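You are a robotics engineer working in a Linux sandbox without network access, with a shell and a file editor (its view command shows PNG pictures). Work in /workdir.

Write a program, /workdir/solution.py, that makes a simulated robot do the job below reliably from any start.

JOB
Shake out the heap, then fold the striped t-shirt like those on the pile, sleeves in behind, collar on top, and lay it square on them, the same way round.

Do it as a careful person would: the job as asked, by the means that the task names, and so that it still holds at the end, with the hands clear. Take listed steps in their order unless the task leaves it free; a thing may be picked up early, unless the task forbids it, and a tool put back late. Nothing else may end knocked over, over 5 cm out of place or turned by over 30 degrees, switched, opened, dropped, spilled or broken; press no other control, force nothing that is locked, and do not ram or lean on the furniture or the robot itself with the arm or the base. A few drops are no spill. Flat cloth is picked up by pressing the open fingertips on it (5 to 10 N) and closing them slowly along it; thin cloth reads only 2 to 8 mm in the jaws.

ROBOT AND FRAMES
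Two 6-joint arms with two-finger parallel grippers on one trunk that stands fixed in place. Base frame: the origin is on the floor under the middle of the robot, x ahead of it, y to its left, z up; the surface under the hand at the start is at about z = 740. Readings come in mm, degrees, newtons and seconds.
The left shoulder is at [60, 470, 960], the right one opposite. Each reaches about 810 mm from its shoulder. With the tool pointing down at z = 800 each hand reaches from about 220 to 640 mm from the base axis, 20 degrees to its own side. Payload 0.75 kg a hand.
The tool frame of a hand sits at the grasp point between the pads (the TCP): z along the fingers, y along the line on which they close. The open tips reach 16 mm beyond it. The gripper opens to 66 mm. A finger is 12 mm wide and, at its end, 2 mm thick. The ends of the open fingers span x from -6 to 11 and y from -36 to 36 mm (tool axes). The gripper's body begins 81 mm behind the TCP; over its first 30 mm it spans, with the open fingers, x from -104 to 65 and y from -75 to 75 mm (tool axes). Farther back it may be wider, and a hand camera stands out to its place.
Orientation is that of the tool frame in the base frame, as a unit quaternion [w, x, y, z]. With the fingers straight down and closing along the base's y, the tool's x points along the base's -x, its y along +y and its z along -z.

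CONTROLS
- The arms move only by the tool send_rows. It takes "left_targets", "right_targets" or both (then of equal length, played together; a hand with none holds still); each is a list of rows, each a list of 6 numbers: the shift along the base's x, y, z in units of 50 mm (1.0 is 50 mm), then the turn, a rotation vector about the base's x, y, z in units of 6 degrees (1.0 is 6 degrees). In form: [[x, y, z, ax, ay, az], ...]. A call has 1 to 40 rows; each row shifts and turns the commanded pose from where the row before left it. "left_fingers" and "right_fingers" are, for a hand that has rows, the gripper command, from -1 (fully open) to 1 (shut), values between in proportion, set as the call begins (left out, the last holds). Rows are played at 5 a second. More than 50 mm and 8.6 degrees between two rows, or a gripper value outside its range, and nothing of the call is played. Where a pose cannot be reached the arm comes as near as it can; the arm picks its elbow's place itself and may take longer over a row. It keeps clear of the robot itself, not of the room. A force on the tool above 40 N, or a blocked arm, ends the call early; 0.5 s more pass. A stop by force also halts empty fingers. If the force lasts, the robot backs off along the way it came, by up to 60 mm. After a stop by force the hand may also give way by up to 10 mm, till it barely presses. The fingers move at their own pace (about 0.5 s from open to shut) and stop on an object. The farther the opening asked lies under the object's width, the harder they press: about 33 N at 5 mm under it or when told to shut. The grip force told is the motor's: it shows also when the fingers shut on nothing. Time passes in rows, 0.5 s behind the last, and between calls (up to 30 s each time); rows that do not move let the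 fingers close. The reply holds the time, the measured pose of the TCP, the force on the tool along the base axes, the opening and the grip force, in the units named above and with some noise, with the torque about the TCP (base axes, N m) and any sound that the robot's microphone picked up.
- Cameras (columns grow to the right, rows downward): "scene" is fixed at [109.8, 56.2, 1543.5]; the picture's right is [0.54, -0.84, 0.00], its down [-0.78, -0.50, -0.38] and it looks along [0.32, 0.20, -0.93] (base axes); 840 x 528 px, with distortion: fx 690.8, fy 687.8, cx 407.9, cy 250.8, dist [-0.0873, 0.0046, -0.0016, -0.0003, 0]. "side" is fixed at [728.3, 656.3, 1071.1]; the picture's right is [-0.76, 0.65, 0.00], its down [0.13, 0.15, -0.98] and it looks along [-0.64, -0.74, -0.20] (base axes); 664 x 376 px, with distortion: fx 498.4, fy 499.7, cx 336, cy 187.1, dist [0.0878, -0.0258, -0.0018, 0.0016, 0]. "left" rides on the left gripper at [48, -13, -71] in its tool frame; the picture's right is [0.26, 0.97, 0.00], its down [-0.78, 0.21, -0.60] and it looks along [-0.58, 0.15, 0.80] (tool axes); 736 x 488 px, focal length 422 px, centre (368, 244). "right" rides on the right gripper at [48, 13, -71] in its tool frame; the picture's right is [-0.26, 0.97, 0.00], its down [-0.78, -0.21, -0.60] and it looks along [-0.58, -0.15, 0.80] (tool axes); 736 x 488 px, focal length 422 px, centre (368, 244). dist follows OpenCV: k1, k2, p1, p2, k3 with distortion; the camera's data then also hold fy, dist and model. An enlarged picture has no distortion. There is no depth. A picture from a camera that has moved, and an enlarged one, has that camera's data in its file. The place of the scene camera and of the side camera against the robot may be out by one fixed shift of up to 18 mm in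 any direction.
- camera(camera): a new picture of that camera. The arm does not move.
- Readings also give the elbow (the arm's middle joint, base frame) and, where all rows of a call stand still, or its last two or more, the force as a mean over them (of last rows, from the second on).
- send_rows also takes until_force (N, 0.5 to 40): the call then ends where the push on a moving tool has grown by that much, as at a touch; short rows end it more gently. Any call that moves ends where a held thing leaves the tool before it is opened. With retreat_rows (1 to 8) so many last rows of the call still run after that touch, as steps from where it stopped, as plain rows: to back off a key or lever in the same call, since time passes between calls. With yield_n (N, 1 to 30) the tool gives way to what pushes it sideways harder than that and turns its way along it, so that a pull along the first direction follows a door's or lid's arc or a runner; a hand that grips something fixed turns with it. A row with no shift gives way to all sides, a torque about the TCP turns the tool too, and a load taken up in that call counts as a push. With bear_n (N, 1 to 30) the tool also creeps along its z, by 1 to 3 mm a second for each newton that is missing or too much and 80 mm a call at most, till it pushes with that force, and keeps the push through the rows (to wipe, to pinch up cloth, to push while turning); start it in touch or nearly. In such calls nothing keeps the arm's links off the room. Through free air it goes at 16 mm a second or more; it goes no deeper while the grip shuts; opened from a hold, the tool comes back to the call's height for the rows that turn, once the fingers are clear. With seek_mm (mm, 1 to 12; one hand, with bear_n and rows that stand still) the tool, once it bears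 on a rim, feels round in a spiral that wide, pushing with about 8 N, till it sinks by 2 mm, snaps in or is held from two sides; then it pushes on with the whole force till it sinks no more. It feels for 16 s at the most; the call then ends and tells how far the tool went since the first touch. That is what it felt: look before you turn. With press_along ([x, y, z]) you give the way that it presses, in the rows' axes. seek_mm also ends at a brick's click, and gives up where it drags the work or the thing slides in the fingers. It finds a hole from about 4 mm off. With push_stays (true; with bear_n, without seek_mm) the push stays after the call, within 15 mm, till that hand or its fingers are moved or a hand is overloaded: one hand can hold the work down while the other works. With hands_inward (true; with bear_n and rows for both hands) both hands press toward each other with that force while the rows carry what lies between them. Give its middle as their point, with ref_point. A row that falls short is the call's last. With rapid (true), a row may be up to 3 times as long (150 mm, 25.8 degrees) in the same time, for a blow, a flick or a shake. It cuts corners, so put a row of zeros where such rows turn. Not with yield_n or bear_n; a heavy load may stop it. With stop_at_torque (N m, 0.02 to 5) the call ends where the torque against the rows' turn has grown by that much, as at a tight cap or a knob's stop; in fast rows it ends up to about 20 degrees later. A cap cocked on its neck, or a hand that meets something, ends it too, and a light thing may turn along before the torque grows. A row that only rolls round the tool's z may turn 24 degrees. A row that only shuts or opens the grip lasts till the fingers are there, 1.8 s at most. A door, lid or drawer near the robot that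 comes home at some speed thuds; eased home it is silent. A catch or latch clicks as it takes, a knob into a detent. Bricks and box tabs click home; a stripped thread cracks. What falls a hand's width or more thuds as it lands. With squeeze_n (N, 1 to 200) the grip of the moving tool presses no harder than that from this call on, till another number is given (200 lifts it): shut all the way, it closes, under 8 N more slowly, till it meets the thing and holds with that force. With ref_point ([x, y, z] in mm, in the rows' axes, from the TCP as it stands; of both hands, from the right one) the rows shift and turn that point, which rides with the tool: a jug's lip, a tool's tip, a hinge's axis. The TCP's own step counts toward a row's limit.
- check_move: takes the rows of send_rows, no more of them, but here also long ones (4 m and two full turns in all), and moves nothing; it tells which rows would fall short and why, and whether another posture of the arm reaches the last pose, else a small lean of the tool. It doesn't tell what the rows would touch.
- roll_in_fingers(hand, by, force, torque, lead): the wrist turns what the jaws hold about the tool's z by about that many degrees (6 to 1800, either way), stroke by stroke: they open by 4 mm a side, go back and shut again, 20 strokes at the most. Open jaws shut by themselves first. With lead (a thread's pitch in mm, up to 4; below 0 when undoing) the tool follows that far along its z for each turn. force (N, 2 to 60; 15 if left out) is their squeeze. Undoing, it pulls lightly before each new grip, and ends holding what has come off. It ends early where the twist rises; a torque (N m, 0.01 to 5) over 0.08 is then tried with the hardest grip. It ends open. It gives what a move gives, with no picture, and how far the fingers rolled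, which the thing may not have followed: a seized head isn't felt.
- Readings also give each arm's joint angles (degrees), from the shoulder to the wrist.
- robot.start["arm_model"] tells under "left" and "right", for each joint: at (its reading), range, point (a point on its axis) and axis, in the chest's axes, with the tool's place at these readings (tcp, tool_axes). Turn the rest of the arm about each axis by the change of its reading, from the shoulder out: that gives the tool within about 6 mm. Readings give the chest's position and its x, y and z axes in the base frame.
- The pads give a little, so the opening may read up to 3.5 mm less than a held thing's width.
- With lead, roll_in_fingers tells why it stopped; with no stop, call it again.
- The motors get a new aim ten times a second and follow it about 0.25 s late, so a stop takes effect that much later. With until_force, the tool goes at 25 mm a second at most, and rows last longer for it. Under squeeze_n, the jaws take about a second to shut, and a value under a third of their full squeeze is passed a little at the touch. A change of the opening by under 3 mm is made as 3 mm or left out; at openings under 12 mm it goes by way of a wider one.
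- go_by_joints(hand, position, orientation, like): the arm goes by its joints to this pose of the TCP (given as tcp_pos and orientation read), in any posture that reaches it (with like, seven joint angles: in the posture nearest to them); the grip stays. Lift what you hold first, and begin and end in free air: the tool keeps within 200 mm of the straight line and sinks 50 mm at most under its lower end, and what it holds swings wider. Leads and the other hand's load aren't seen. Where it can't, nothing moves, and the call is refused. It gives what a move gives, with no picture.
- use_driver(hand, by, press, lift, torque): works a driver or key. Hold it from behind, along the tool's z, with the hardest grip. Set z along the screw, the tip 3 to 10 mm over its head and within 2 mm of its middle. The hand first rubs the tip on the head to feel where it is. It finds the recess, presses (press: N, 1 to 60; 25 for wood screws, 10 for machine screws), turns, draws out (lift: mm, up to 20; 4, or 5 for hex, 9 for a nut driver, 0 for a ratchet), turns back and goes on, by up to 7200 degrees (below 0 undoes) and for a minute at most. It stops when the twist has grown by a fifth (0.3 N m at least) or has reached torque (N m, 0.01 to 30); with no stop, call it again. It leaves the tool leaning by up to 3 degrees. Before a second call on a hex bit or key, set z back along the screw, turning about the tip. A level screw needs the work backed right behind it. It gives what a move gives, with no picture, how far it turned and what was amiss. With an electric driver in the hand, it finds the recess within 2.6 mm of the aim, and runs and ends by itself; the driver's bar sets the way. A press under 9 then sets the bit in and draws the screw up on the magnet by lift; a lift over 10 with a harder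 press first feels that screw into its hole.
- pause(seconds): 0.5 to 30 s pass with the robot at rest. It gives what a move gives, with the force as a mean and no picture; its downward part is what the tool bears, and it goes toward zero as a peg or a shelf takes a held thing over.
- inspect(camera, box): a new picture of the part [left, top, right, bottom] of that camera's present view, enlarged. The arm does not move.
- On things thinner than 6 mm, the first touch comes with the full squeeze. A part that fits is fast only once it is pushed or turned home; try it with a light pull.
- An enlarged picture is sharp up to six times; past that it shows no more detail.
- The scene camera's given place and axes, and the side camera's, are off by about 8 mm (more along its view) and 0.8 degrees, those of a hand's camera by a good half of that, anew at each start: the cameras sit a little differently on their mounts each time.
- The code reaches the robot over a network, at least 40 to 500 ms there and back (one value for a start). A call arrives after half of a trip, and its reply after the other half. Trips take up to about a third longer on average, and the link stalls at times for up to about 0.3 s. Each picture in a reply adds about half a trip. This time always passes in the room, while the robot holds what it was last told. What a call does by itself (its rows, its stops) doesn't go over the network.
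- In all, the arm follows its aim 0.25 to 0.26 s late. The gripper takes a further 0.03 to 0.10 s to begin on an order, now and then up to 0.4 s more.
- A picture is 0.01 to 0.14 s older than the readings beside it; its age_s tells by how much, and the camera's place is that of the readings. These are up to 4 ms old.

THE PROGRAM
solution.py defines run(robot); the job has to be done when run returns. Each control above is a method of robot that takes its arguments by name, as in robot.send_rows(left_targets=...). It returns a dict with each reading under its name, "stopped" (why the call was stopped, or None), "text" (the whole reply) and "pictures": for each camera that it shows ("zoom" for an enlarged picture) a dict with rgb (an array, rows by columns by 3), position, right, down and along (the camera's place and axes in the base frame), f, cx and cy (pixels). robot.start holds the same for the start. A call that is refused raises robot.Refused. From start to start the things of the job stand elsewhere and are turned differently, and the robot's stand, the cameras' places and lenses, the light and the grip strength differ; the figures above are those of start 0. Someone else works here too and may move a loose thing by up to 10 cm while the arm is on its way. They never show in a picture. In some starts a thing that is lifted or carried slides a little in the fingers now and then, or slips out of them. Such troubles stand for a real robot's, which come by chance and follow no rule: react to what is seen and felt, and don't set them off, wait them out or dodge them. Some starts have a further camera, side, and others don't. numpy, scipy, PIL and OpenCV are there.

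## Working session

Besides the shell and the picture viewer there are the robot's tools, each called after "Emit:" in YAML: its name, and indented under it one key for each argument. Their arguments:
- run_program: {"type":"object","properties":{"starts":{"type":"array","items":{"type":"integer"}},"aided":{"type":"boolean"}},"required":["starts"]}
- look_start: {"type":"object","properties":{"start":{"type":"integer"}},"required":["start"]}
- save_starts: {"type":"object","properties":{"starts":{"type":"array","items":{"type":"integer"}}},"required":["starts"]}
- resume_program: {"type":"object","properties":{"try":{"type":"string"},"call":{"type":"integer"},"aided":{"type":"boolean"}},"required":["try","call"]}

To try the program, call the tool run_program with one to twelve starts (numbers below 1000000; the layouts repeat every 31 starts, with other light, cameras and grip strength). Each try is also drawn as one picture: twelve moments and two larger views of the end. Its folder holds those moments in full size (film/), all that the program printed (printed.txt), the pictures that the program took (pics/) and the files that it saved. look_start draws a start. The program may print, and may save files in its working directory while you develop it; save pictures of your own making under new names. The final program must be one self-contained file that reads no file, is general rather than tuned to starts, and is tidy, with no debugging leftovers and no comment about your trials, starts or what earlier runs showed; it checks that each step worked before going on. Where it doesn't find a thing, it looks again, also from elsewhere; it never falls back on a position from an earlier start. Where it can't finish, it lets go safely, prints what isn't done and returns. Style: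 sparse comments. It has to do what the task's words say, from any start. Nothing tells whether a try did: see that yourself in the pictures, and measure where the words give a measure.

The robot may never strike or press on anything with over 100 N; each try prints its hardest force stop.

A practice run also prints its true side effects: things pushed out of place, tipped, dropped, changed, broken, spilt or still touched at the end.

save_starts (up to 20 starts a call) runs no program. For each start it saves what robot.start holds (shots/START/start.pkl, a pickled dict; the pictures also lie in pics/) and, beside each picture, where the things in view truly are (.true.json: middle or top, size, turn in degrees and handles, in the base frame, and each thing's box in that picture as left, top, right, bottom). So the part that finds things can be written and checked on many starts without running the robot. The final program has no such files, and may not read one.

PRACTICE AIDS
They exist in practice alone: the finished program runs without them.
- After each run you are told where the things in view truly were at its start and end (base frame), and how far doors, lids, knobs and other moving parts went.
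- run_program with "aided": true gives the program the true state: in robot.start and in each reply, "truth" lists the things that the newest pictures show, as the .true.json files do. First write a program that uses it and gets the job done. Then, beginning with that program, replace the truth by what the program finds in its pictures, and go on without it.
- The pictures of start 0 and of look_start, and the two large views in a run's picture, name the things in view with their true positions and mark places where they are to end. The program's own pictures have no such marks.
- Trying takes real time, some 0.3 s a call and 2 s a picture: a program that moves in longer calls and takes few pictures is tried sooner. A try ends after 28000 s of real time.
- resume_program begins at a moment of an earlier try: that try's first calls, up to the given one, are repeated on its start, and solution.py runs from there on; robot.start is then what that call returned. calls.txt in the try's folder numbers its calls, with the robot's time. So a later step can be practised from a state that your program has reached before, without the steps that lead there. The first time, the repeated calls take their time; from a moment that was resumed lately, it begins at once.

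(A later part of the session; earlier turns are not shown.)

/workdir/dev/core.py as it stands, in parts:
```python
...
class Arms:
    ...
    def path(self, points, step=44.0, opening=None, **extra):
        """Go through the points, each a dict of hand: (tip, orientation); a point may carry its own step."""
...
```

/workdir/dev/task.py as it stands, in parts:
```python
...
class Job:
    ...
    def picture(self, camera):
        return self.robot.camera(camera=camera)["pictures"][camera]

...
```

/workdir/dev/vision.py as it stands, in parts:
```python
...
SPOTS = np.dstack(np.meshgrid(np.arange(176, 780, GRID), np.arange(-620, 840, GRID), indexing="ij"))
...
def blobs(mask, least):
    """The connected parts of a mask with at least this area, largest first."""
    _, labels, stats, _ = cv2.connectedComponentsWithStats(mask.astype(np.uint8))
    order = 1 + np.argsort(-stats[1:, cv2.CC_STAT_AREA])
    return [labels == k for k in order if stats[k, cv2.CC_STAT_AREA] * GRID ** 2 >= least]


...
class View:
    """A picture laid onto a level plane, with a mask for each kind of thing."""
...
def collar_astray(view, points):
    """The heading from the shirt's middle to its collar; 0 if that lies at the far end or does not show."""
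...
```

Emit:
run_program:
  starts: [302,303,304,305,306,307,308,309,310,311,312,313]
  aided: false

```text
start 302: the program ran to its end; ended at 275 s after 114 calls; force stops 1, the hardest at 40 N; side effects: none; picture: runs/037_start302/film.png
truly, at the start (base frame, mm): striped t-shirt middle [480.0, 105.0, 772.0], its own corners (two of the hem, then the upper outer ends) [[402.0, 92.0, 741.0], [473.0, 108.0, 741.0], [539.0, 11.0, 741.0], [418.0, 176.0, 741.0]], the middle of its top edge [566.0, 90.0, 745.0], 21% lying open; yo-yo middle [240.0, -220.0, 755.0], turned 90.0 degrees; folded red t-shirt middle [366.0, 518.0, 801.0], turned -118.0 degrees; green shorts middle [423.0, -319.0, 768.0], its own corners (two of the hem, then the upper outer ends) [[377.0, -302.0, 741.0], [404.0, -411.0, 741.0], [454.0, -372.0, 743.0], [471.0, -335.0, 741.0]], the middle of its top edge [543.0, -330.0, 756.0], 25% lying open; folded grey t-shirt middle [366.0, 516.0, 780.0], turned -117.0 degrees; folded yellow t-shirt middle [369.0, 517.0, 759.0], turned -119.0 degrees; whistle middle [213.0, -341.0, 749.0], turned -98.0 degrees; t-shirt board middle [369.0, 515.0, 744.0], turned -118.0 degrees
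truly, at the end (base frame, mm): striped t-shirt middle [367.0, 514.0, 828.0], its own corners (two of the hem, then the upper outer ends) [[444.0, 458.0, 818.0], [409.0, 447.0, 828.0], [385.0, 448.0, 833.0], [409.0, 488.0, 822.0]], the middle of its top edge [470.0, 452.0, 820.0], 27% lying open; folded red t-shirt middle [388.0, 506.0, 801.0], turned -122.0 degrees; folded grey t-shirt middle [388.0, 506.0, 780.0], turned -121.0 degrees; folded yellow t-shirt middle [392.0, 506.0, 759.0], turned -122.0 degrees; t-shirt board middle [394.0, 506.0, 744.0], turned -122.0 degrees; green shorts middle [423.0, -319.0, 768.0], its own corners (two of the hem, then the upper outer ends) [[377.0, -302.0, 741.0], [404.0, -411.0, 741.0], [454.0, -372.0, 743.0], [471.0, -335.0, 741.0]], the middle of its top edge [543.0, -330.0, 756.0], 25% lying open; whistle middle [213.0, -341.0, 749.0], turned -98.0 degrees

start 303: the program ran to its end; ended at 238 s after 98 calls; force stops 0; side effects: none; picture: runs/037_start303/film.png
truly, at the start (base frame, mm): striped t-shirt middle [503.0, -156.0, 772.0], its own corners (two of the hem, then the upper outer ends) [[424.0, -161.0, 741.0], [496.0, -152.0, 741.0], [553.0, -254.0, 741.0], [447.0, -79.0, 741.0]], the middle of its top edge [587.0, -177.0, 745.0], 21% lying open; folded red t-shirt middle [351.0, 278.0, 801.0], turned -90.0 degrees; folded grey t-shirt middle [357.0, 274.0, 780.0], turned -90.0 degrees; folded yellow t-shirt middle [354.0, 278.0, 759.0], turned -91.0 degrees; t-shirt board middle [355.0, 277.0, 744.0], turned -90.0 degrees; yo-yo middle [290.0, -470.0, 755.0], turned 90.0 degrees; green shorts middle [473.0, -569.0, 768.0], its own corners (two of the hem, then the upper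 outer ends) [[427.0, -552.0, 741.0], [454.0, -661.0, 741.0], [504.0, -622.0, 743.0], [521.0, -585.0, 741.0]], the middle of its top edge [593.0, -580.0, 756.0], 25% lying open; whistle middle [263.0, -591.0, 749.0], turned -98.0 degrees
truly, at the end (base frame, mm): striped t-shirt middle [337.0, 278.0, 830.0], its own corners (two of the hem, then the upper outer ends) [[436.0, 294.0, 820.0], [401.0, 213.0, 814.0], [359.0, 243.0, 835.0], [357.0, 284.0, 829.0]], the middle of its top edge [451.0, 282.0, 813.0], 27% lying open; yo-yo middle [290.0, -470.0, 755.0], turned 90.0 degrees; whistle middle [263.0, -591.0, 749.0], turned -98.0 degrees; green shorts middle [473.0, -569.0, 768.0], its own corners (two of the hem, then the upper outer ends) [[427.0, -552.0, 741.0], [454.0, -661.0, 741.0], [504.0, -622.0, 743.0], [521.0, -585.0, 741.0]], the middle of its top edge [593.0, -580.0, 756.0], 25% lying open; folded red t-shirt middle [344.0, 278.0, 801.0], turned -88.0 degrees; folded grey t-shirt middle [353.0, 275.0, 780.0], turned -87.0 degrees; folded yellow t-shirt middle [349.0, 278.0, 759.0], turned -89.0 degrees; t-shirt board middle [351.0, 277.0, 744.0], turned -88.0 degrees

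start 304: the program ran to its end; ended at 297 s after 122 calls; force stops 0; side effects: none; picture: runs/037_start304/film.png
truly, at the start (base frame, mm): striped t-shirt middle [442.0, -118.0, 772.0], its own corners (two of the hem, then the upper outer ends) [[364.0, -133.0, 741.0], [435.0, -115.0, 741.0], [504.0, -209.0, 741.0], [377.0, -49.0, 741.0]], the middle of its top edge [528.0, -130.0, 745.0], 21% lying open; folded red t-shirt middle [385.0, 354.0, 801.0], turned -89.0 degrees; folded grey t-shirt middle [391.0, 350.0, 780.0], turned -89.0 degrees; yo-yo middle [240.0, -420.0, 755.0], turned 90.0 degrees; folded yellow t-shirt middle [387.0, 354.0, 759.0], turned -90.0 degrees; t-shirt board middle [388.0, 353.0, 744.0], turned -89.0 degrees; green shorts middle [423.0, -519.0, 768.0], its own corners (two of the hem, then the upper outer ends) [[378.0, -502.0, 741.0], [404.0, -611.0, 741.0], [454.0, -572.0, 743.0], [471.0, -535.0, 741.0]], the middle of its top edge [543.0, -529.0, 756.0], 25% lying open
truly, at the end (base frame, mm): striped t-shirt middle [383.0, 339.0, 827.0], its own corners (two of the hem, then the upper outer ends) [[460.0, 341.0, 818.0], [457.0, 287.0, 815.0], [440.0, 312.0, 824.0], [422.0, 337.0, 839.0]], the middle of its top edge [500.0, 342.0, 814.0], 28% lying open; green shorts middle [423.0, -519.0, 768.0], its own corners (two of the hem, then the upper outer ends) [[378.0, -502.0, 741.0], [404.0, -611.0, 741.0], [454.0, -572.0, 743.0], [471.0, -535.0, 741.0]], the middle of its top edge [543.0, -529.0, 756.0], 25% lying open; folded red t-shirt middle [389.0, 357.0, 801.0], turned -90.0 degrees; whistle middle [213.0, -541.0, 749.0], turned -98.0 degrees; yo-yo middle [240.0, -420.0, 755.0], turned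 90.0 degrees; folded grey t-shirt middle [398.0, 356.0, 780.0], turned -88.0 degrees; folded yellow t-shirt middle [395.0, 359.0, 759.0], turned -90.0 degrees; t-shirt board middle [396.0, 356.0, 744.0], turned -89.0 degrees

start 305: the program ran to its end; ended at 865 s after 396 calls; force stops 0; side effects: none; picture: runs/037_start305/film.png
truly, at the start (base frame, mm): striped t-shirt middle [454.0, 227.0, 772.0], its own corners (two of the hem, then the upper outer ends) [[377.0, 206.0, 741.0], [447.0, 229.0, 741.0], [522.0, 140.0, 741.0], [385.0, 291.0, 741.0]], the middle of its top edge [541.0, 221.0, 745.0], 20% lying open; yo-yo middle [240.0, -170.0, 755.0], turned 90.0 degrees; folded red t-shirt middle [361.0, 568.0, 801.0], turned -74.0 degrees; folded grey t-shirt middle [367.0, 566.0, 780.0], turned -74.0 degrees; folded yellow t-shirt middle [363.0, 568.0, 759.0], turned -75.0 degrees; t-shirt board middle [364.0, 568.0, 744.0], turned -74.0 degrees; green shorts middle [423.0, -269.0, 768.0], its own corners (two of the hem, then the upper outer ends) [[377.0, -252.0, 741.0], [404.0, -361.0, 741.0], [454.0, -322.0, 743.0], [471.0, -285.0, 741.0]], the middle of its top edge [543.0, -280.0, 756.0], 25% lying open; whistle middle [213.0, -291.0, 749.0], turned -98.0 degrees
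truly, at the end (base frame, mm): striped t-shirt middle [394.0, -29.0, 748.0], its own corners (two of the hem, then the upper outer ends) [[241.0, 164.0, 747.0], [525.0, 181.0, 742.0], [624.0, -92.0, 745.0], [192.0, -135.0, 758.0]], the middle of its top edge [418.0, -150.0, 742.0], 80% lying open; folded red t-shirt middle [361.0, 568.0, 801.0], turned -74.0 degrees; folded grey t-shirt middle [367.0, 566.0, 780.0], turned -74.0 degrees; folded yellow t-shirt middle [363.0, 568.0, 759.0], turned -75.0 degrees; t-shirt board middle [364.0, 568.0, 744.0], turned -74.0 degrees; green shorts middle [423.0, -269.0, 768.0], its own corners (two of the hem, then the upper outer ends) [[377.0, -252.0, 741.0], [404.0, -361.0, 741.0], [454.0, -322.0, 743.0], [471.0, -285.0, 741.0]], the middle of its top edge [543.0, -279.0, 756.0], 25% lying open
spread: the collar does not lie at the far end
spread: a move was cut short (out of reach)
spread: the collar does not lie at the far end
spread: the collar does not lie at the far end
spread: the collar does not lie at the far end
spread: the collar does not lie at the far end
spread: the hem's corners are still folded under
spread: the hem does not lie open
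spread: the hem does not lie open
spread: the hem's corners are still folded under
spread: the collar does not lie at the far end
spread: the collar does not lie at the far end
spread: a move was cut short (out of reach)
Not done: the shirt is not folded and on the pile.

start 306: the program ran to its end; ended at 298 s after 131 calls; force stops 2, the hardest at 40 N; side effects: none; picture: runs/037_start306/film.png
truly, at the start (base frame, mm): striped t-shirt middle [453.0, 12.0, 772.0], its own corners (two of the hem, then the upper outer ends) [[374.0, 21.0, 741.0], [447.0, 16.0, 741.0], [484.0, -94.0, 741.0], [412.0, 97.0, 741.0]], the middle of its top edge [531.0, -25.0, 745.0], 20% lying open; folded red t-shirt middle [395.0, 439.0, 801.0], turned -65.0 degrees; folded grey t-shirt middle [400.0, 432.0, 780.0], turned -65.0 degrees; folded yellow t-shirt middle [397.0, 440.0, 759.0], turned -66.0 degrees; yo-yo middle [240.0, -320.0, 755.0], turned 90.0 degrees; t-shirt board middle [398.0, 440.0, 744.0], turned -66.0 degrees; green shorts middle [423.0, -419.0, 768.0], its own corners (two of the hem, then the upper outer ends) [[377.0, -402.0, 741.0], [404.0, -511.0, 741.0], [454.0, -472.0, 743.0], [471.0, -435.0, 741.0]], the middle of its top edge [543.0, -430.0, 756.0], 25% lying open; whistle middle [213.0, -441.0, 749.0], turned -98.0 degrees
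truly, at the end (base frame, mm): striped t-shirt middle [376.0, 446.0, 829.0], its own corners (two of the hem, then the upper outer ends) [[430.0, 490.0, 829.0], [449.0, 448.0, 833.0], [423.0, 448.0, 842.0], [402.0, 462.0, 836.0]], the middle of its top edge [462.0, 501.0, 813.0], 28% lying open; folded red t-shirt middle [381.0, 453.0, 801.0], turned -57.0 degrees; folded grey t-shirt middle [386.0, 449.0, 780.0], turned -56.0 degrees; folded yellow t-shirt middle [384.0, 456.0, 759.0], turned -57.0 degrees; t-shirt board middle [385.0, 457.0, 744.0], turned -56.0 degrees; green shorts middle [423.0, -419.0, 768.0], its own corners (two of the hem, then the upper outer ends) [[377.0, -402.0, 741.0], [404.0, -511.0, 741.0], [454.0, -472.0, 743.0], [471.0, -435.0, 741.0]], the middle of its top edge [543.0, -430.0, 756.0], 25% lying open; whistle middle [213.0, -441.0, 749.0], turned -98.0 degrees; yo-yo middle [240.0, -320.0, 755.0], turned 90.0 degrees
fetch_pile: a move was cut short (stopped in row 9 (left hand): the force on the tool passed its limit at 40 N (the readings are from after the stop); the commanded pose is now the measured one)

start 307: the program ran to its end; ended at 202 s after 90 calls; force stops 0; side effects: none; picture: runs/037_start307/film.png
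truly, at the start (base frame, mm): striped t-shirt middle [456.0, -15.0, 772.0], its own corners (two of the hem, then the upper outer ends) [[377.0, -16.0, 741.0], [450.0, -11.0, 741.0], [501.0, -116.0, 741.0], [405.0, 65.0, 741.0]], the middle of its top edge [539.0, -41.0, 745.0], 21% lying open; yo-yo middle [240.0, -320.0, 755.0], turned 90.0 degrees; folded red t-shirt middle [333.0, 418.0, 801.0], turned -61.0 degrees; folded grey t-shirt middle [338.0, 411.0, 780.0], turned -60.0 degrees; folded yellow t-shirt middle [335.0, 419.0, 759.0], turned -62.0 degrees; t-shirt board middle [336.0, 419.0, 744.0], turned -61.0 degrees; green shorts middle [423.0, -419.0, 768.0], its own corners (two of the hem, then the upper outer ends) [[377.0, -402.0, 741.0], [404.0, -511.0, 741.0], [454.0, -472.0, 743.0], [471.0, -435.0, 741.0]], the middle of its top edge [543.0, -430.0, 756.0], 25% lying open; whistle middle [213.0, -441.0, 749.0], turned -98.0 degrees
truly, at the end (base frame, mm): striped t-shirt middle [308.0, 407.0, 829.0], its own corners (two of the hem, then the upper outer ends) [[351.0, 435.0, 820.0], [371.0, 398.0, 818.0], [378.0, 412.0, 814.0], [334.0, 437.0, 833.0]], the middle of its top edge [421.0, 458.0, 813.0], 28% lying open; folded red t-shirt middle [319.0, 412.0, 801.0], turned -65.0 degrees; folded grey t-shirt middle [324.0, 405.0, 780.0], turned -65.0 degrees; folded yellow t-shirt middle [321.0, 413.0, 759.0], turned -66.0 degrees; green shorts middle [423.0, -419.0, 768.0], its own corners (two of the hem, then the upper outer ends) [[377.0, -402.0, 741.0], [404.0, -511.0, 741.0], [454.0, -472.0, 743.0], [471.0, -435.0, 741.0]], the middle of its top edge [543.0, -430.0, 756.0], 25% lying open; t-shirt board middle [320.0, 418.0, 744.0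], turned -64.0 degrees; whistle middle [213.0, -441.0, 749.0], turned -98.0 degrees; yo-yo middle [240.0, -320.0, 755.0], turned 90.0 degrees

start 308: the program ran to its end; ended at 243 s after 105 calls; force stops 0; side effects: none; picture: runs/037_start308/film.png
truly, at the start (base frame, mm): striped t-shirt middle [475.0, -154.0, 772.0], its own corners (two of the hem, then the upper outer ends) [[397.0, -141.0, 741.0], [469.0, -149.0, 741.0], [502.0, -261.0, 741.0], [438.0, -67.0, 741.0]], the middle of its top edge [552.0, -194.0, 745.0], 21% lying open; folded red t-shirt middle [402.0, 305.0, 801.0], turned -84.0 degrees; folded grey t-shirt middle [408.0, 306.0, 780.0], turned -83.0 degrees; folded yellow t-shirt middle [404.0, 306.0, 759.0], turned -85.0 degrees; t-shirt board middle [405.0, 305.0, 744.0], turned -84.0 degrees; yo-yo middle [290.0, -470.0, 755.0], turned 90.0 degrees; green shorts middle [473.0, -569.0, 768.0], its own corners (two of the hem, then the upper outer ends) [[427.0, -552.0, 741.0], [454.0, -661.0, 741.0], [504.0, -622.0, 743.0], [521.0, -585.0, 741.0]], the middle of its top edge [593.0, -580.0, 756.0], 25% lying open
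truly, at the end (base frame, mm): striped t-shirt middle [374.0, 303.0, 831.0], its own corners (two of the hem, then the upper outer ends) [[454.0, 340.0, 819.0], [381.0, 248.0, 813.0], [414.0, 269.0, 815.0], [427.0, 317.0, 826.0]], the middle of its top edge [497.0, 323.0, 813.0], 27% lying open; whistle middle [263.0, -591.0, 749.0], turned -98.0 degrees; yo-yo middle [290.0, -470.0, 755.0], turned 90.0 degrees; green shorts middle [473.0, -569.0, 768.0], its own corners (two of the hem, then the upper outer ends) [[427.0, -552.0, 741.0], [454.0, -661.0, 741.0], [504.0, -622.0, 743.0], [521.0, -585.0, 741.0]], the middle of its top edge [593.0, -580.0, 756.0], 25% lying open; folded red t-shirt middle [384.0, 312.0, 801.0], turned -78.0 degrees; folded grey t-shirt middle [392.0, 314.0, 780.0], turned -78.0 degrees; folded yellow t-shirt middle [389.0, 313.0, 759.0], turned -79.0 degrees; t-shirt board middle [391.0, 313.0, 744.0], turned -79.0 degrees

start 309: the program ran to its end; ended at 247 s after 109 calls; force stops 0; side effects: none; picture: runs/037_start309/film.png
truly, at the start (base frame, mm): striped t-shirt middle [431.0, 184.0, 772.0], its own corners (two of the hem, then the upper outer ends) [[356.0, 209.0, 741.0], [426.0, 189.0, 741.0], [440.0, 74.0, 741.0], [409.0, 275.0, 741.0]], the middle of its top edge [501.0, 131.0, 745.0], 21% lying open; yo-yo middle [240.0, -220.0, 755.0], turned 90.0 degrees; folded red t-shirt middle [320.0, 524.0, 801.0], turned -101.0 degrees; folded grey t-shirt middle [323.0, 511.0, 780.0], turned -100.0 degrees; green shorts middle [423.0, -319.0, 768.0], its own corners (two of the hem, then the upper outer ends) [[377.0, -302.0, 741.0], [404.0, -411.0, 741.0], [454.0, -372.0, 743.0], [471.0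, -335.0, 741.0]], the middle of its top edge [543.0, -330.0, 756.0], 25% lying open; folded yellow t-shirt middle [323.0, 523.0, 759.0], turned -102.0 degrees; t-shirt board middle [324.0, 522.0, 744.0], turned -101.0 degrees; whistle middle [213.0, -341.0, 749.0], turned -98.0 degrees
truly, at the end (base frame, mm): striped t-shirt middle [298.0, 540.0, 834.0], its own corners (two of the hem, then the upper outer ends) [[379.0, 563.0, 813.0], [317.0, 516.0, 815.0], [342.0, 501.0, 827.0], [334.0, 544.0, 841.0]], the middle of its top edge [426.0, 522.0, 813.0], 26% lying open; folded red t-shirt middle [312.0, 545.0, 801.0], turned -103.0 degrees; folded grey t-shirt middle [317.0, 535.0, 780.0], turned -102.0 degrees; folded yellow t-shirt middle [318.0, 546.0, 759.0], turned -103.0 degrees; t-shirt board middle [317.0, 542.0, 744.0], turned -103.0 degrees; green shorts middle [423.0, -319.0, 768.0], its own corners (two of the hem, then the upper outer ends) [[377.0, -302.0, 741.0], [404.0, -411.0, 741.0], [454.0, -372.0, 743.0], [471.0, -335.0, 741.0]], the middle of its top edge [543.0, -330.0, 756.0], 25% lying open; whistle middle [213.0, -341.0, 749.0], turned -98.0 degrees

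start 310: the program ran to its end; ended at 204 s after 87 calls; force stops 0; side effects: none; picture: runs/037_start310/film.png
truly, at the start (base frame, mm): striped t-shirt middle [434.0, 156.0, 772.0], its own corners (two of the hem, then the upper outer ends) [[356.0, 174.0, 741.0], [428.0, 161.0, 741.0], [453.0, 47.0, 741.0], [403.0, 246.0, 741.0]], the middle of its top edge [507.0, 110.0, 745.0], 21% lying open; yo-yo middle [240.0, -220.0, 755.0], turned 90.0 degrees; green shorts middle [423.0, -319.0, 768.0], its own corners (two of the hem, then the upper outer ends) [[377.0, -302.0, 741.0], [404.0, -411.0, 741.0], [454.0, -372.0, 743.0], [471.0, -335.0, 741.0]], the middle of its top edge [543.0, -330.0, 756.0], 25% lying open; folded red t-shirt middle [388.0, 506.0, 801.0], turned -84.0 degrees; whistle middle [213.0, -341.0, 749.0], turned -98.0 degrees; folded grey t-shirt middle [395.0, 507.0, 780.0], turned -83.0 degrees; folded yellow t-shirt middle [391.0, 507.0, 759.0], turned -85.0 degrees; t-shirt board middle [392.0, 506.0, 744.0], turned -84.0 degrees
truly, at the end (base frame, mm): striped t-shirt middle [376.0, 517.0, 831.0], its own corners (two of the hem, then the upper outer ends) [[432.0, 517.0, 817.0], [420.0, 455.0, 816.0], [448.0, 477.0, 814.0], [421.0, 525.0, 829.0]], the middle of its top edge [497.0, 508.0, 813.0], 27% lying open; folded red t-shirt middle [394.0, 513.0, 801.0], turned -88.0 degrees; folded grey t-shirt middle [402.0, 514.0, 780.0], turned -86.0 degrees; folded yellow t-shirt middle [398.0, 516.0, 759.0], turned -88.0 degrees; t-shirt board middle [399.0, 515.0, 744.0], turned -87.0 degrees; green shorts middle [423.0, -319.0, 768.0], its own corners (two of the hem, then the upper outer ends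) [[377.0, -302.0, 741.0], [404.0, -411.0, 741.0], [454.0, -372.0, 743.0], [471.0, -335.0, 741.0]], the middle of its top edge [543.0, -330.0, 756.0], 25% lying open; whistle middle [213.0, -341.0, 749.0], turned -98.0 degrees

start 311: the program ran to its end; ended at 234 s after 107 calls; force stops 0; side effects: none; picture: runs/037_start311/film.png
truly, at the start (base frame, mm): striped t-shirt middle [457.0, -31.0, 772.0], its own corners (two of the hem, then the upper outer ends) [[379.0, -47.0, 741.0], [450.0, -29.0, 741.0], [519.0, -122.0, 741.0], [392.0, 37.0, 741.0]], the middle of its top edge [543.0, -43.0, 745.0], 20% lying open; folded red t-shirt middle [328.0, 321.0, 801.0], turned -112.0 degrees; folded grey t-shirt middle [328.0, 316.0, 780.0], turned -111.0 degrees; folded yellow t-shirt middle [331.0, 320.0, 759.0], turned -113.0 degrees; t-shirt board middle [331.0, 319.0, 744.0], turned -112.0 degrees; yo-yo middle [240.0, -420.0, 755.0], turned 90.0 degrees; green shorts middle [423.0, -519.0, 768.0], its own corners (two of the hem, then the upper outer ends) [[377.0, -502.0, 741.0], [404.0, -611.0, 741.0], [454.0, -572.0, 743.0], [471.0, -535.0, 741.0]], the middle of its top edge [543.0, -530.0, 756.0], 25% lying open
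truly, at the end (base frame, mm): striped t-shirt middle [310.0, 318.0, 829.0], its own corners (two of the hem, then the upper outer ends) [[394.0, 327.0, 815.0], [332.0, 249.0, 813.0], [337.0, 233.0, 820.0], [346.0, 284.0, 833.0]], the middle of its top edge [417.0, 273.0, 813.0], 28% lying open; green shorts middle [423.0, -519.0, 768.0], its own corners (two of the hem, then the upper outer ends) [[377.0, -502.0, 741.0], [404.0, -611.0, 741.0], [454.0, -572.0, 743.0], [471.0, -535.0, 741.0]], the middle of its top edge [543.0, -530.0, 756.0], 25% lying open; whistle middle [213.0, -541.0, 749.0], turned -98.0 degrees; yo-yo middle [240.0, -420.0, 755.0], turned 90.0 degrees; folded red t-shirt middle [319.0, 306.0, 801.0], turned -113.0 degrees; folded grey t-shirt middle [320.0, 302.0, 780.0], turned -111.0 degrees; folded yellow t-shirt middle [322.0, 306.0, 759.0], turned -113.0 degrees; t-shirt board middle [322.0, 308.0, 744.0], turned -112.0 degrees

start 312: the program ran to its end; ended at 215 s after 86 calls; force stops 0; side effects: none; picture: runs/037_start312/film.png
truly, at the start (base frame, mm): striped t-shirt middle [472.0, 54.0, 772.0], its own corners (two of the hem, then the upper outer ends) [[396.0, 77.0, 741.0], [467.0, 59.0, 741.0], [485.0, -56.0, 741.0], [447.0, 145.0, 741.0]], the middle of its top edge [543.0, 4.0, 745.0], 20% lying open; folded red t-shirt middle [311.0, 448.0, 801.0], turned -84.0 degrees; folded grey t-shirt middle [318.0, 449.0, 780.0], turned -83.0 degrees; folded yellow t-shirt middle [314.0, 448.0, 759.0], turned -85.0 degrees; t-shirt board middle [315.0, 447.0, 744.0], turned -84.0 degrees; yo-yo middle [240.0, -320.0, 755.0], turned 90.0 degrees
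truly, at the end (base frame, mm): striped t-shirt middle [300.0, 456.0, 835.0], its own corners (two of the hem, then the upper outer ends) [[345.0, 442.0, 817.0], [345.0, 397.0, 827.0], [349.0, 399.0, 834.0], [322.0, 473.0, 840.0]], the middle of its top edge [426.0, 468.0, 819.0], 24% lying open; folded red t-shirt middle [314.0, 443.0, 801.0], turned -85.0 degrees; folded grey t-shirt middle [322.0, 445.0, 780.0], turned -84.0 degrees; folded yellow t-shirt middle [319.0, 445.0, 759.0], turned -86.0 degrees; t-shirt board middle [319.0, 445.0, 744.0], turned -85.0 degrees; green shorts middle [423.0, -419.0, 768.0], its own corners (two of the hem, then the upper outer ends) [[377.0, -402.0, 741.0], [404.0, -511.0, 741.0], [454.0, -472.0, 743.0], [471.0, -435.0, 741.0]], the middle of its top edge [543.0, -430.0, 756.0], 25% lying open; whistle middle [213.0, -441.0, 749.0], turned -98.0 degrees; yo-yo middle [240.0, -320.0, 755.0], turned 90.0 degrees

start 313: the program ran to its end; ended at 264 s after 112 calls; force stops 0; side effects: none; picture: runs/037_start313/film.png
truly, at the start (base frame, mm): striped t-shirt middle [446.0, -143.0, 772.0], its own corners (two of the hem, then the upper outer ends) [[367.0, -148.0, 741.0], [439.0, -139.0, 741.0], [496.0, -241.0, 741.0], [390.0, -66.0, 741.0]], the middle of its top edge [530.0, -165.0, 745.0], 21% lying open; yo-yo middle [290.0, -470.0, 755.0], turned 90.0 degrees; folded red t-shirt middle [420.0, 318.0, 801.0], turned -109.0 degrees; folded grey t-shirt middle [421.0, 311.0, 780.0], turned -108.0 degrees; folded yellow t-shirt middle [423.0, 317.0, 759.0], turned -110.0 degrees; green shorts middle [473.0, -569.0, 768.0], its own corners (two of the hem, then the upper outer ends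) [[427.0, -552.0, 741.0], [454.0, -661.0, 741.0], [504.0, -622.0, 743.0], [521.0, -585.0, 741.0]], the middle of its top edge [593.0, -580.0, 756.0], 25% lying open; t-shirt board middle [423.0, 316.0, 744.0], turned -109.0 degrees; whistle middle [263.0, -591.0, 749.0], turned -98.0 degrees
truly, at the end (base frame, mm): striped t-shirt middle [411.0, 330.0, 831.0], its own corners (two of the hem, then the upper outer ends) [[455.0, 295.0, 827.0], [455.0, 290.0, 813.0], [427.0, 245.0, 820.0], [436.0, 332.0, 831.0]], the middle of its top edge [525.0, 280.0, 825.0], 24% lying open; whistle middle [263.0, -591.0, 749.0], turned -98.0 degrees; yo-yo middle [290.0, -470.0, 755.0], turned 90.0 degrees; green shorts middle [473.0, -569.0, 768.0], its own corners (two of the hem, then the upper outer ends) [[427.0, -552.0, 741.0], [454.0, -661.0, 741.0], [504.0, -622.0, 743.0], [521.0, -585.0, 741.0]], the middle of its top edge [593.0, -580.0, 756.0], 25% lying open; folded red t-shirt middle [427.0, 325.0, 801.0], turned -113.0 degrees; folded grey t-shirt middle [430.0, 320.0, 780.0], turned -112.0 degrees; folded yellow t-shirt middle [433.0, 324.0, 759.0], turned -114.0 degrees; t-shirt board middle [435.0, 324.0, 744.0], turned -113.0 degrees
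```

```bash
cd /workdir; cat dev/seq.py | head -30; ls runs/037_start305/pics | head -40; python3 dev/seq.py 037 305 0 70
```

```text
"""seq.py run start [first last]: the scene pictures of a try, rectified, in order."""
import sys,glob,json,cv2,numpy as np,os,re
W=os.getcwd(); os.chdir('/tmp'); exec(open(W+'/dev/core.py').read()+open(W+'/dev/vision.py').read()); os.chdir(W)
d=f'runs/{sys.argv[1]}_start{sys.argv[2]}'; lo,hi=(int(a) for a in (sys.argv[3:5] or (0,9999))); S=float(os.environ.get('S',2.4)); N=int(os.environ.get('N',6))
calls=[l.split() for l in open(d+'/calls.txt') if re.match(r'\s*\d+ ',l)]
T=dict(zip([f for f in sorted(glob.glob(d+'/pics/*.png')) if '/000_' not in f],[(int(c[0]),float(c[1])) for c in calls if c[3]=='camera']))
tiles=[]; last=None
for f in sorted(glob.glob(d+'/pics/*_scene.png')):
    if f not in T or not lo<=T[f][0]<=hi: continue
    p={k:np.array(v) for k,v in json.load(open(f[:-4]+'.json')).items()}; im=cv2.imread(f); p['rgb']=im
    m=View(dict(p,rgb=im[...,::-1]),746).shirt
    if last is not None and (m^last).sum()<0.05*last.sum(): continue
    last=m
    A,B=np.meshgrid(np.arange(720,160,-S),np.arange(290,-290,-S),indexing='ij'); u,w,_=project(p,np.dstack([A,B,A*0+746]))
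    im=cv2.remap(im,u.astype('f4'),w.astype('f4'),cv2.INTER_AREA); im=np.clip(im*(215/max(1,np.percentile(im,97))),0,255).astype('u1')
    for c,t in (((0,0,0),3),((255,255,255),1)): cv2.putText(im,'%d %.0fs'%T[f],(2,14),0,0.5,c,t)
    tiles.append(np.pad(im,((0,2),(0,2),(0,0))))
while len(tiles)%N: tiles.append(tiles[0]*0)
cv2.imwrite('view/s.jpg',np.vstack([np.hstack(tiles[i:i+N]) for i in range(0,len(tiles),N)]),[cv2.IMWRITE_JPEG_QUALITY,88])
000_left.json
000_left.png
000_right.json
000_right.png
000_scene.json
000_scene.png
000_side.json
000_side.png
005_scene.json
005_scene.png
007_left.json
007_left.png
010_left.json
010_left.png
012_scene.json
012_scene.png
014_left.json
014_left.png
025_left.json
025_left.png
035_left.json
035_left.png
036_right.json
036_right.png
050_scene.json
050_scene.png
052_left.json
052_left.png
069_scene.json
069_scene.png
079_scene.json
079_scene.png
081_left.json
081_left.png
082_right.json
082_right.png
095_scene.json
095_scene.png
097_left.json
097_left.png
```

```bash
cd /workdir; python3 dev/seq.py 037 305 0 400; head -c 3000 runs/037_start305/calls.txt | cut -c1-110 | head -5; grep -c . runs/037_start305/calls.txt
```

```text
1 1.6 s go_by_joints
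2 4.3 s go_by_joints
3 5.5 s send_rows
4 5.9 s camera
5 9.3 s send_rows
396
```

View /workdir/view/s.jpg

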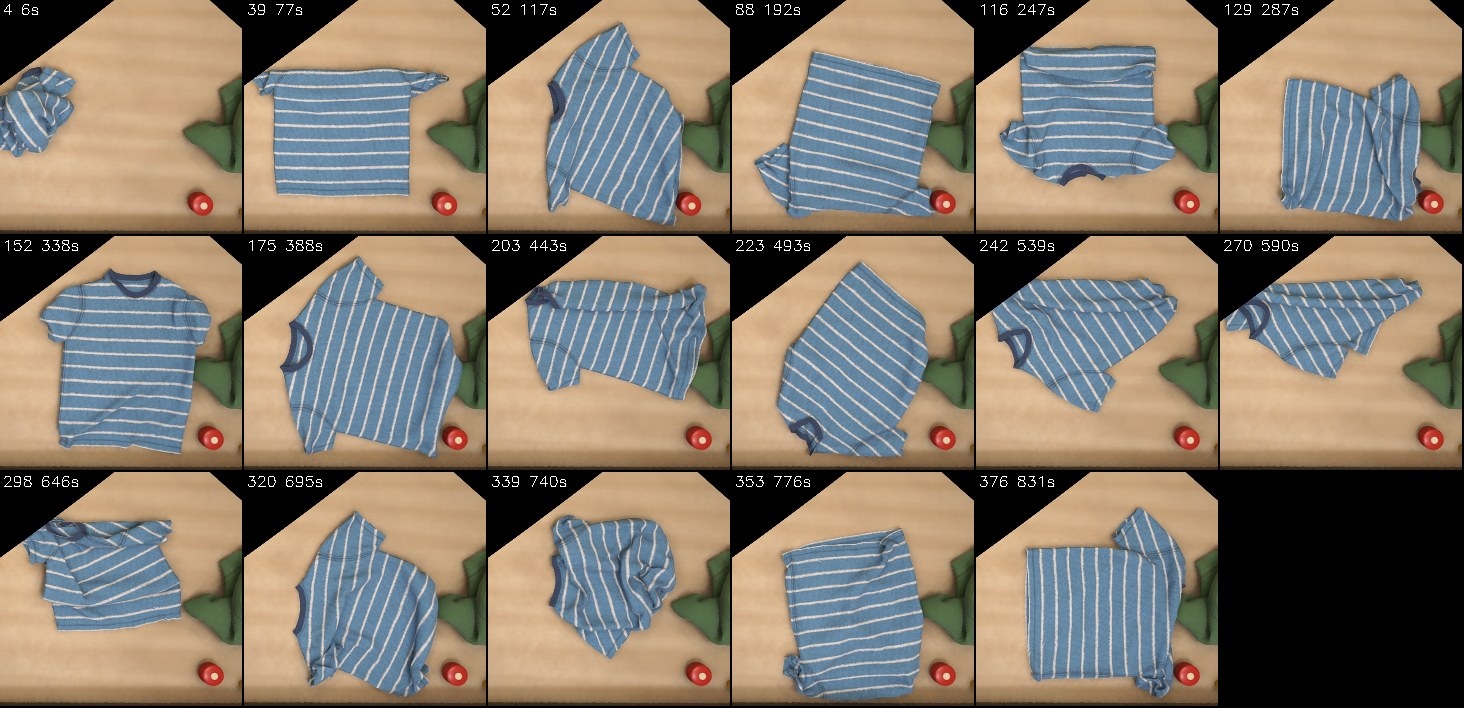

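```bash
cd /workdir; cat > dev/navy.py <<'E'
"""navy.py run start: navy blobs in each scene picture."""
import sys,glob,json,cv2,numpy as np,os,re
W=os.getcwd(); os.chdir('/tmp'); exec(open(W+'/dev/core.py').read()+open(W+'/dev/vision.py').read()); os.chdir(W)
def load(f):
    p={k:np.array(v) for k,v in json.load(open(f[:-4]+'.json')).items()}; p['rgb']=cv2.imread(f)[...,::-1]; return p
if __name__=='__main__':
  d=f'runs/{sys.argv[1]}_start{sys.argv[2]}'
  for f in sorted(glob.glob(d+'/pics/*_scene.png'))[:int(sys.argv[3])]:
    v=View(load(f),746); sh=blobs(v.shirt,6000)
    if not sh: continue
    print(f[-13:],'shirt',[(int(b.sum()*4),SPOTS[b].mean(0).round()) for b in blobs(v.shirt,300)],'navy',[(int(b.sum()*4),SPOTS[b].mean(0).round(),bool((b&sh[0]).any())) for b in blobs(v.navy,150)],round(collar_astray(v,SPOTS[sh[0]])))
E
python3 dev/navy.py 037 305 12 | sed 's/array//g' | cut -c1-300; python3 -c "
import cv2; im=cv2.imread('runs/037_start305/pics/050_scene.png'); cv2.imwrite('view/m.jpg',im)"
```

```text
000_scene.png shirt [(28368, ([454., 213.])), (12836, ([ 307., -584.])), (792, ([ 256., -437.]))] navy [(12440, ([ 304., -585.]), False), (604, ([545., 211.]), True), (332, ([479., 286.]), True), (208, ([510., 246.]), True), (152, ([413., 262.]), True)] -101
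005_scene.png shirt [(28364, ([453., 213.])), (8336, ([ 337., -581.])), (820, ([ 256., -437.]))] navy [(7972, ([ 335., -582.]), False), (600, ([545., 211.]), True), (332, ([479., 287.]), True), (188, ([510., 246.]), True)] -98
012_scene.png shirt [(28352, ([453., 213.])), (8340, ([ 336., -581.])), (820, ([ 256., -437.]))] navy [(7948, ([ 335., -582.]), False), (588, ([545., 212.]), True), (308, ([479., 286.]), True), (188, ([510., 245.]), True)] -98
050_scene.png shirt [(99008, ([407.,  53.])), (8660, ([ 335., -582.])), (820, ([ 256., -437.]))] navy [(8376, ([ 333., -582.]), False)] -97
069_scene.png shirt [(110864, ([403., -11.])), (8576, ([ 335., -582.])), (820, ([ 256., -437.]))] navy [(8288, ([ 333., -583.]), False), (2300, ([479., 124.]), True)] -97
079_scene.png shirt [(110904, ([403., -11.])), (8384, ([ 335., -582.])), (820, ([ 256., -437.]))] navy [(8088, ([ 333., -582.]), False), (2300, ([479., 124.]), True)] -97
095_scene.png shirt [(110928, ([403., -11.])), (8308, ([ 336., -581.])), (824, ([ 256., -437.]))] navy [(8016, ([ 335., -582.]), False), (2312, ([479., 124.]), True)] -97
112_scene.png shirt [(121064, ([380.,  -4.])), (8656, ([ 335., -582.])), (820, ([ 256., -437.]))] navy [(8344, ([ 333., -582.]), False)] -95
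121_scene.png shirt [(121040, ([380.,  -4.])), (8512, ([ 334., -582.])), (820, ([ 256., -437.]))] navy [(8260, ([ 333., -582.]), False)] -95
127_scene.png shirt [(121048, ([380.,  -3.])), (8564, ([ 335., -582.])), (820, ([ 256., -437.]))] navy [(8312, ([ 334., -582.]), False)] -95
142_scene.png shirt [(104588, ([447.,  23.])), (8436, ([ 336., -581.])), (820, ([ 256., -437.]))] navy [(8056, ([ 335., -582.]), False), (2224, ([306.,  45.]), True)] -100
157_scene.png shirt [(97656, ([363., -24.])), (8276, ([ 335., -581.])), (820, ([ 256., -437.]))] navy [(8012, ([ 334., -582.]), False), (228, ([ 277., -183.]), True)] -93
```

View /workdir/view/m.jpg

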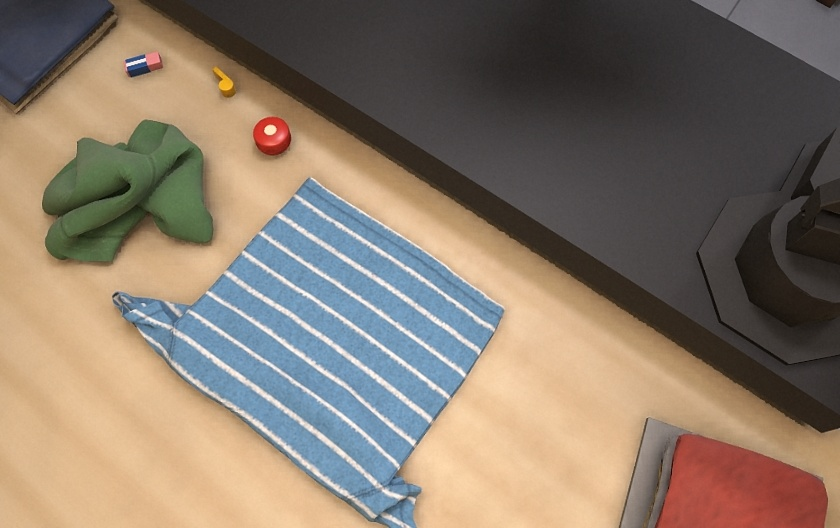

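```bash
cd /workdir; cat > dev/navy2.py <<'E'
import sys,glob,numpy as np
sys.path.insert(0,'dev'); from navy import *
from multiprocessing import Pool
cv2.setNumThreads(1)
def one(d):
    out=[]
    for f in sorted(glob.glob(d+'/pics/*.png')):
        if 'side' in f or 'zoom' in f: continue
        try: v=View(load(f),746)
        except Trouble: continue
        for b in blobs(v.shirt,400):
            out.append((f[5:],int(b.sum()*4),*SPOTS[b].mean(0).round(),round(v.navy[b].mean(),2)))
    return out
if __name__=='__main__':
    ds=sorted(glob.glob('runs/03[3457]_start*'))
    with Pool(2) as p: r=sum(p.map(one,ds),[])
    import pickle; pickle.dump(r,open('/tmp/navy.pkl','wb'))
    far=[x for x in r if x[3]<-430]; near=[x for x in r if x[3]>=-430]
    print(len(far),len(near))
    print('right end:',np.histogram([x[4] for x in far if x[1]>1200],bins=np.linspace(0,1,11))[0], 'max area',max(x[1] for x in far))
    print('others   :',np.histogram([x[4] for x in near],bins=np.linspace(0,1,11))[0])
    for x in sorted(near,key=lambda x:-x[4])[:14]: print(x)
    print(sorted({x[0].split('/')[0] for x in far if x[4]>.3}))
    for x in sorted([x for x in far if x[1]>1200],key=lambda x:x[4])[:8]: print(x)
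E
time python3 dev/navy2.py | sed 's/np.float64//g'
```

```text
125 1316
right end: [ 0  0  0  0  0  0  0  0  0 35] max area 12836
others   : [1142  153   11    1    5    1    2    0    1    0]
('037_start302/pics/020_left.png', 720, (659.0), (57.0), (0.86))
('037_start305/pics/194_right.png', 788, (279.0), (17.0), (0.69))
('037_start305/pics/098_right.png', 748, (284.0), (9.0), (0.65))
('037_start305/pics/082_right.png', 864, (277.0), (27.0), (0.57))
('037_start305/pics/169_right.png', 820, (285.0), (8.0), (0.46))
('037_start305/pics/403_right.png', 1164, (294.0), (-13.0), (0.43))
('037_start305/pics/427_right.png', 732, (279.0), (25.0), (0.43))
('037_start305/pics/223_left.png', 1996, (426.0), (179.0), (0.4))
('037_start305/pics/360_left.png', 3216, (361.0), (192.0), (0.4))
('037_start305/pics/237_left.png', 4908, (560.0), (160.0), (0.35))
('037_start303/pics/020_left.png', 103904, (614.0), (-322.0), (0.28))
('037_start305/pics/319_left.png', 7884, (530.0), (275.0), (0.28))
('035_start292/pics/100_left.png', 1252, (449.0), (115.0), (0.27))
('037_start305/pics/217_left.png', 9244, (384.0), (203.0), (0.25))
['037_start305']
('037_start305/pics/235_scene.png', 8008, (338.0), (-581.0), (0.93))
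('037_start305/pics/277_scene.png', 8228, (336.0), (-581.0), (0.94))
('037_start305/pics/306_scene.png', 8012, (338.0), (-581.0), (0.94))
('037_start305/pics/321_scene.png', 8216, (336.0), (-581.0), (0.94))
('037_start305/pics/012_scene.png', 8340, (336.0), (-581.0), (0.95))
('037_start305/pics/142_scene.png', 8436, (336.0), (-581.0), (0.95))
('037_start305/pics/315_scene.png', 8180, (338.0), (-581.0), (0.95))
('037_start305/pics/335_scene.png', 8188, (337.0), (-581.0), (0.95))
real	0m52.814s
user	1m8.870s
sys	0m8.373s
```

```bash
cd /workdir; python3 dev/topf.py 037
```

```text
037_start302 1 angle -10 size [241. 185.] bare [0. 0.] [0. 0.] collar 1
037_start303 1 angle -4 size [223. 198.] bare [0. 0.] [0. 0.] collar 7
037_start304 1 angle -3 size [231. 193.] bare [0. 0.] [0. 8.] collar 3
037_start306 1 angle 6 size [222. 207.] bare [0. 0.] [0. 0.] collar 1
037_start307 1 angle 4 size [231. 183.] bare [0. 0.] [0. 0.] collar -2
037_start308 1 angle 5 size [229. 198.] bare [0. 0.] [0. 0.] collar -9
037_start309 1 angle -8 size [246. 188.] bare [0. 0.] [0. 0.] collar 17
037_start310 1 angle -4 size [231. 190.] bare [0. 0.] [0. 0.] collar -10
037_start311 1 angle 1 size [230. 209.] bare [0. 0.] [0. 0.] collar -4
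037_start312 1 angle -2 size [221. 169.] bare [  0. -10.] [0. 0.] collar -7
037_start313 1 angle -12 size [234. 181.] bare [0. 0.] [0. 6.] collar 6
```

View /workdir/view/m.jpg

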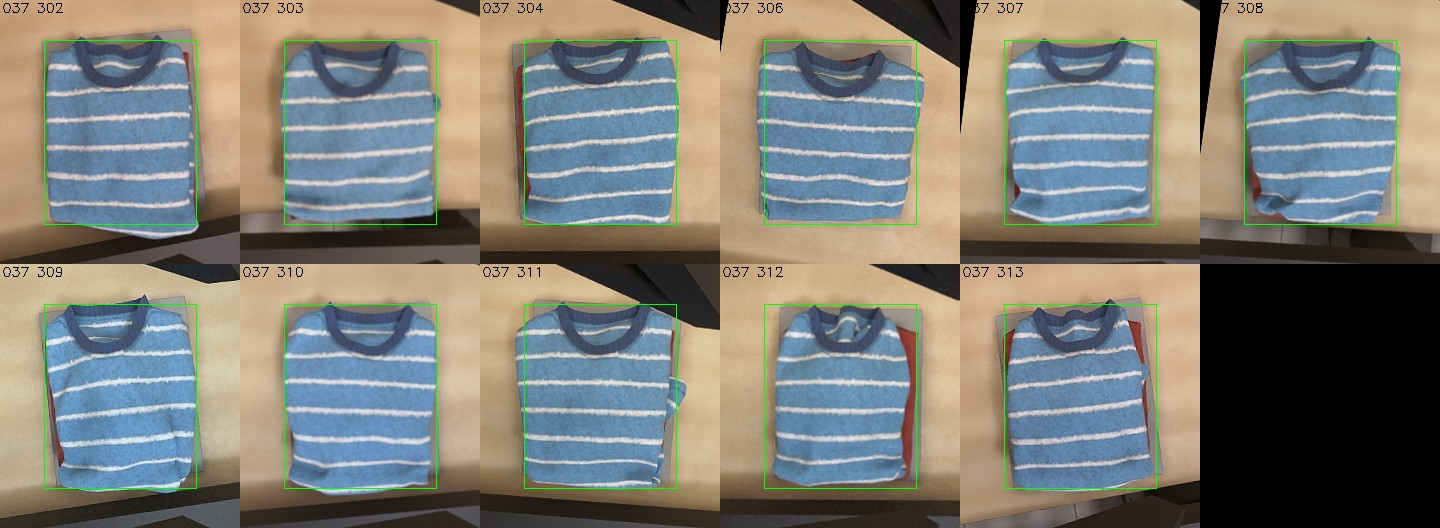

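```bash
cd /workdir; cat dev/topf.py; N=6 S=1.9 python3 dev/seq.py 037 311; grep -n "camera" runs/037_start311/calls.txt | wc -l
```

```text
"""topf.py run: the left hand's last high picture of the bundle, rectified, with the pile-sized box (needs no log)."""
import sys,glob,json,cv2,numpy as np,os,re
W=os.getcwd(); os.chdir('/tmp'); exec(open(W+'/dev/core.py').read()+open(W+'/dev/vision.py').read()); os.chdir(W)
def load(f):
    p={k:np.array(v) for k,v in json.load(open(f[:-4]+'.json')).items()}; p['rgb']=cv2.imread(f)[...,::-1]; return p
tiles=[]
for run in sys.argv[1].split(','):
  for d in sorted(glob.glob(f'runs/{run}_*')):
    fs=[f for f in sorted(glob.glob(d+'/pics/*_left.png')) if json.load(open(f[:-4]+'.json'))['position'][2]>1230 and '/000_' not in f]
    if not fs: continue
    f=fs[-1]; p=load(f); v=View(p,826)
    try: m=v.largest(v.shirt,'s')
    except Trouble: continue
    def area(a): return np.prod(np.ptp(Frame((0,0),a).local(SPOTS[m]),axis=0))
    top=fit_top(v,m); a=top.angle
    loc=Frame((0,0),a).local(SPOTS[m]); c=(loc.min(0)+loc.max(0))/2; pile=Frame(Frame((0,0),a)(*c),a)
    both=Frame((0,0),a).local(SPOTS[v.largest(morph(v.shirt|v.red,cv2.MORPH_CLOSE,14),'s')])
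    print(d[5:],len(fs),'angle %.0f'%a,'size',np.ptp(loc,axis=0),'bare',both.min(0)-loc.min(0),both.max(0)-loc.max(0),'collar %.0f'%(collar_offset(v,pile,60) or 99))
    A,Bb=np.meshgrid(np.arange(165,-165,-1.25),np.arange(150,-150,-1.25),indexing='ij'); X=pile.origin+A[...,None]*pile.ahead+Bb[...,None]*pile.left; X[...,2]=826
    u,w,_=project(p,X); im=cv2.remap(cv2.imread(f),u.astype('f4'),w.astype('f4'),cv2.INTER_LINEAR); im=np.clip(im*(215/max(1,np.percentile(im,97))),0,255).astype('u1')
    cv2.rectangle(im,(44,40),(196,224),(0,255,0),1); cv2.putText(im,d[5:].replace('_start',' '),(2,12),0,0.45,(0,0,0),1); tiles.append(im)
while len(tiles)%6: tiles.append(tiles[0]*0)
cv2.imwrite('view/m.jpg',np.vstack([np.hstack(tiles[i:i+6]) for i in range(0,len(tiles),6)]),[cv2.IMWRITE_JPEG_QUALITY,90])
23
```

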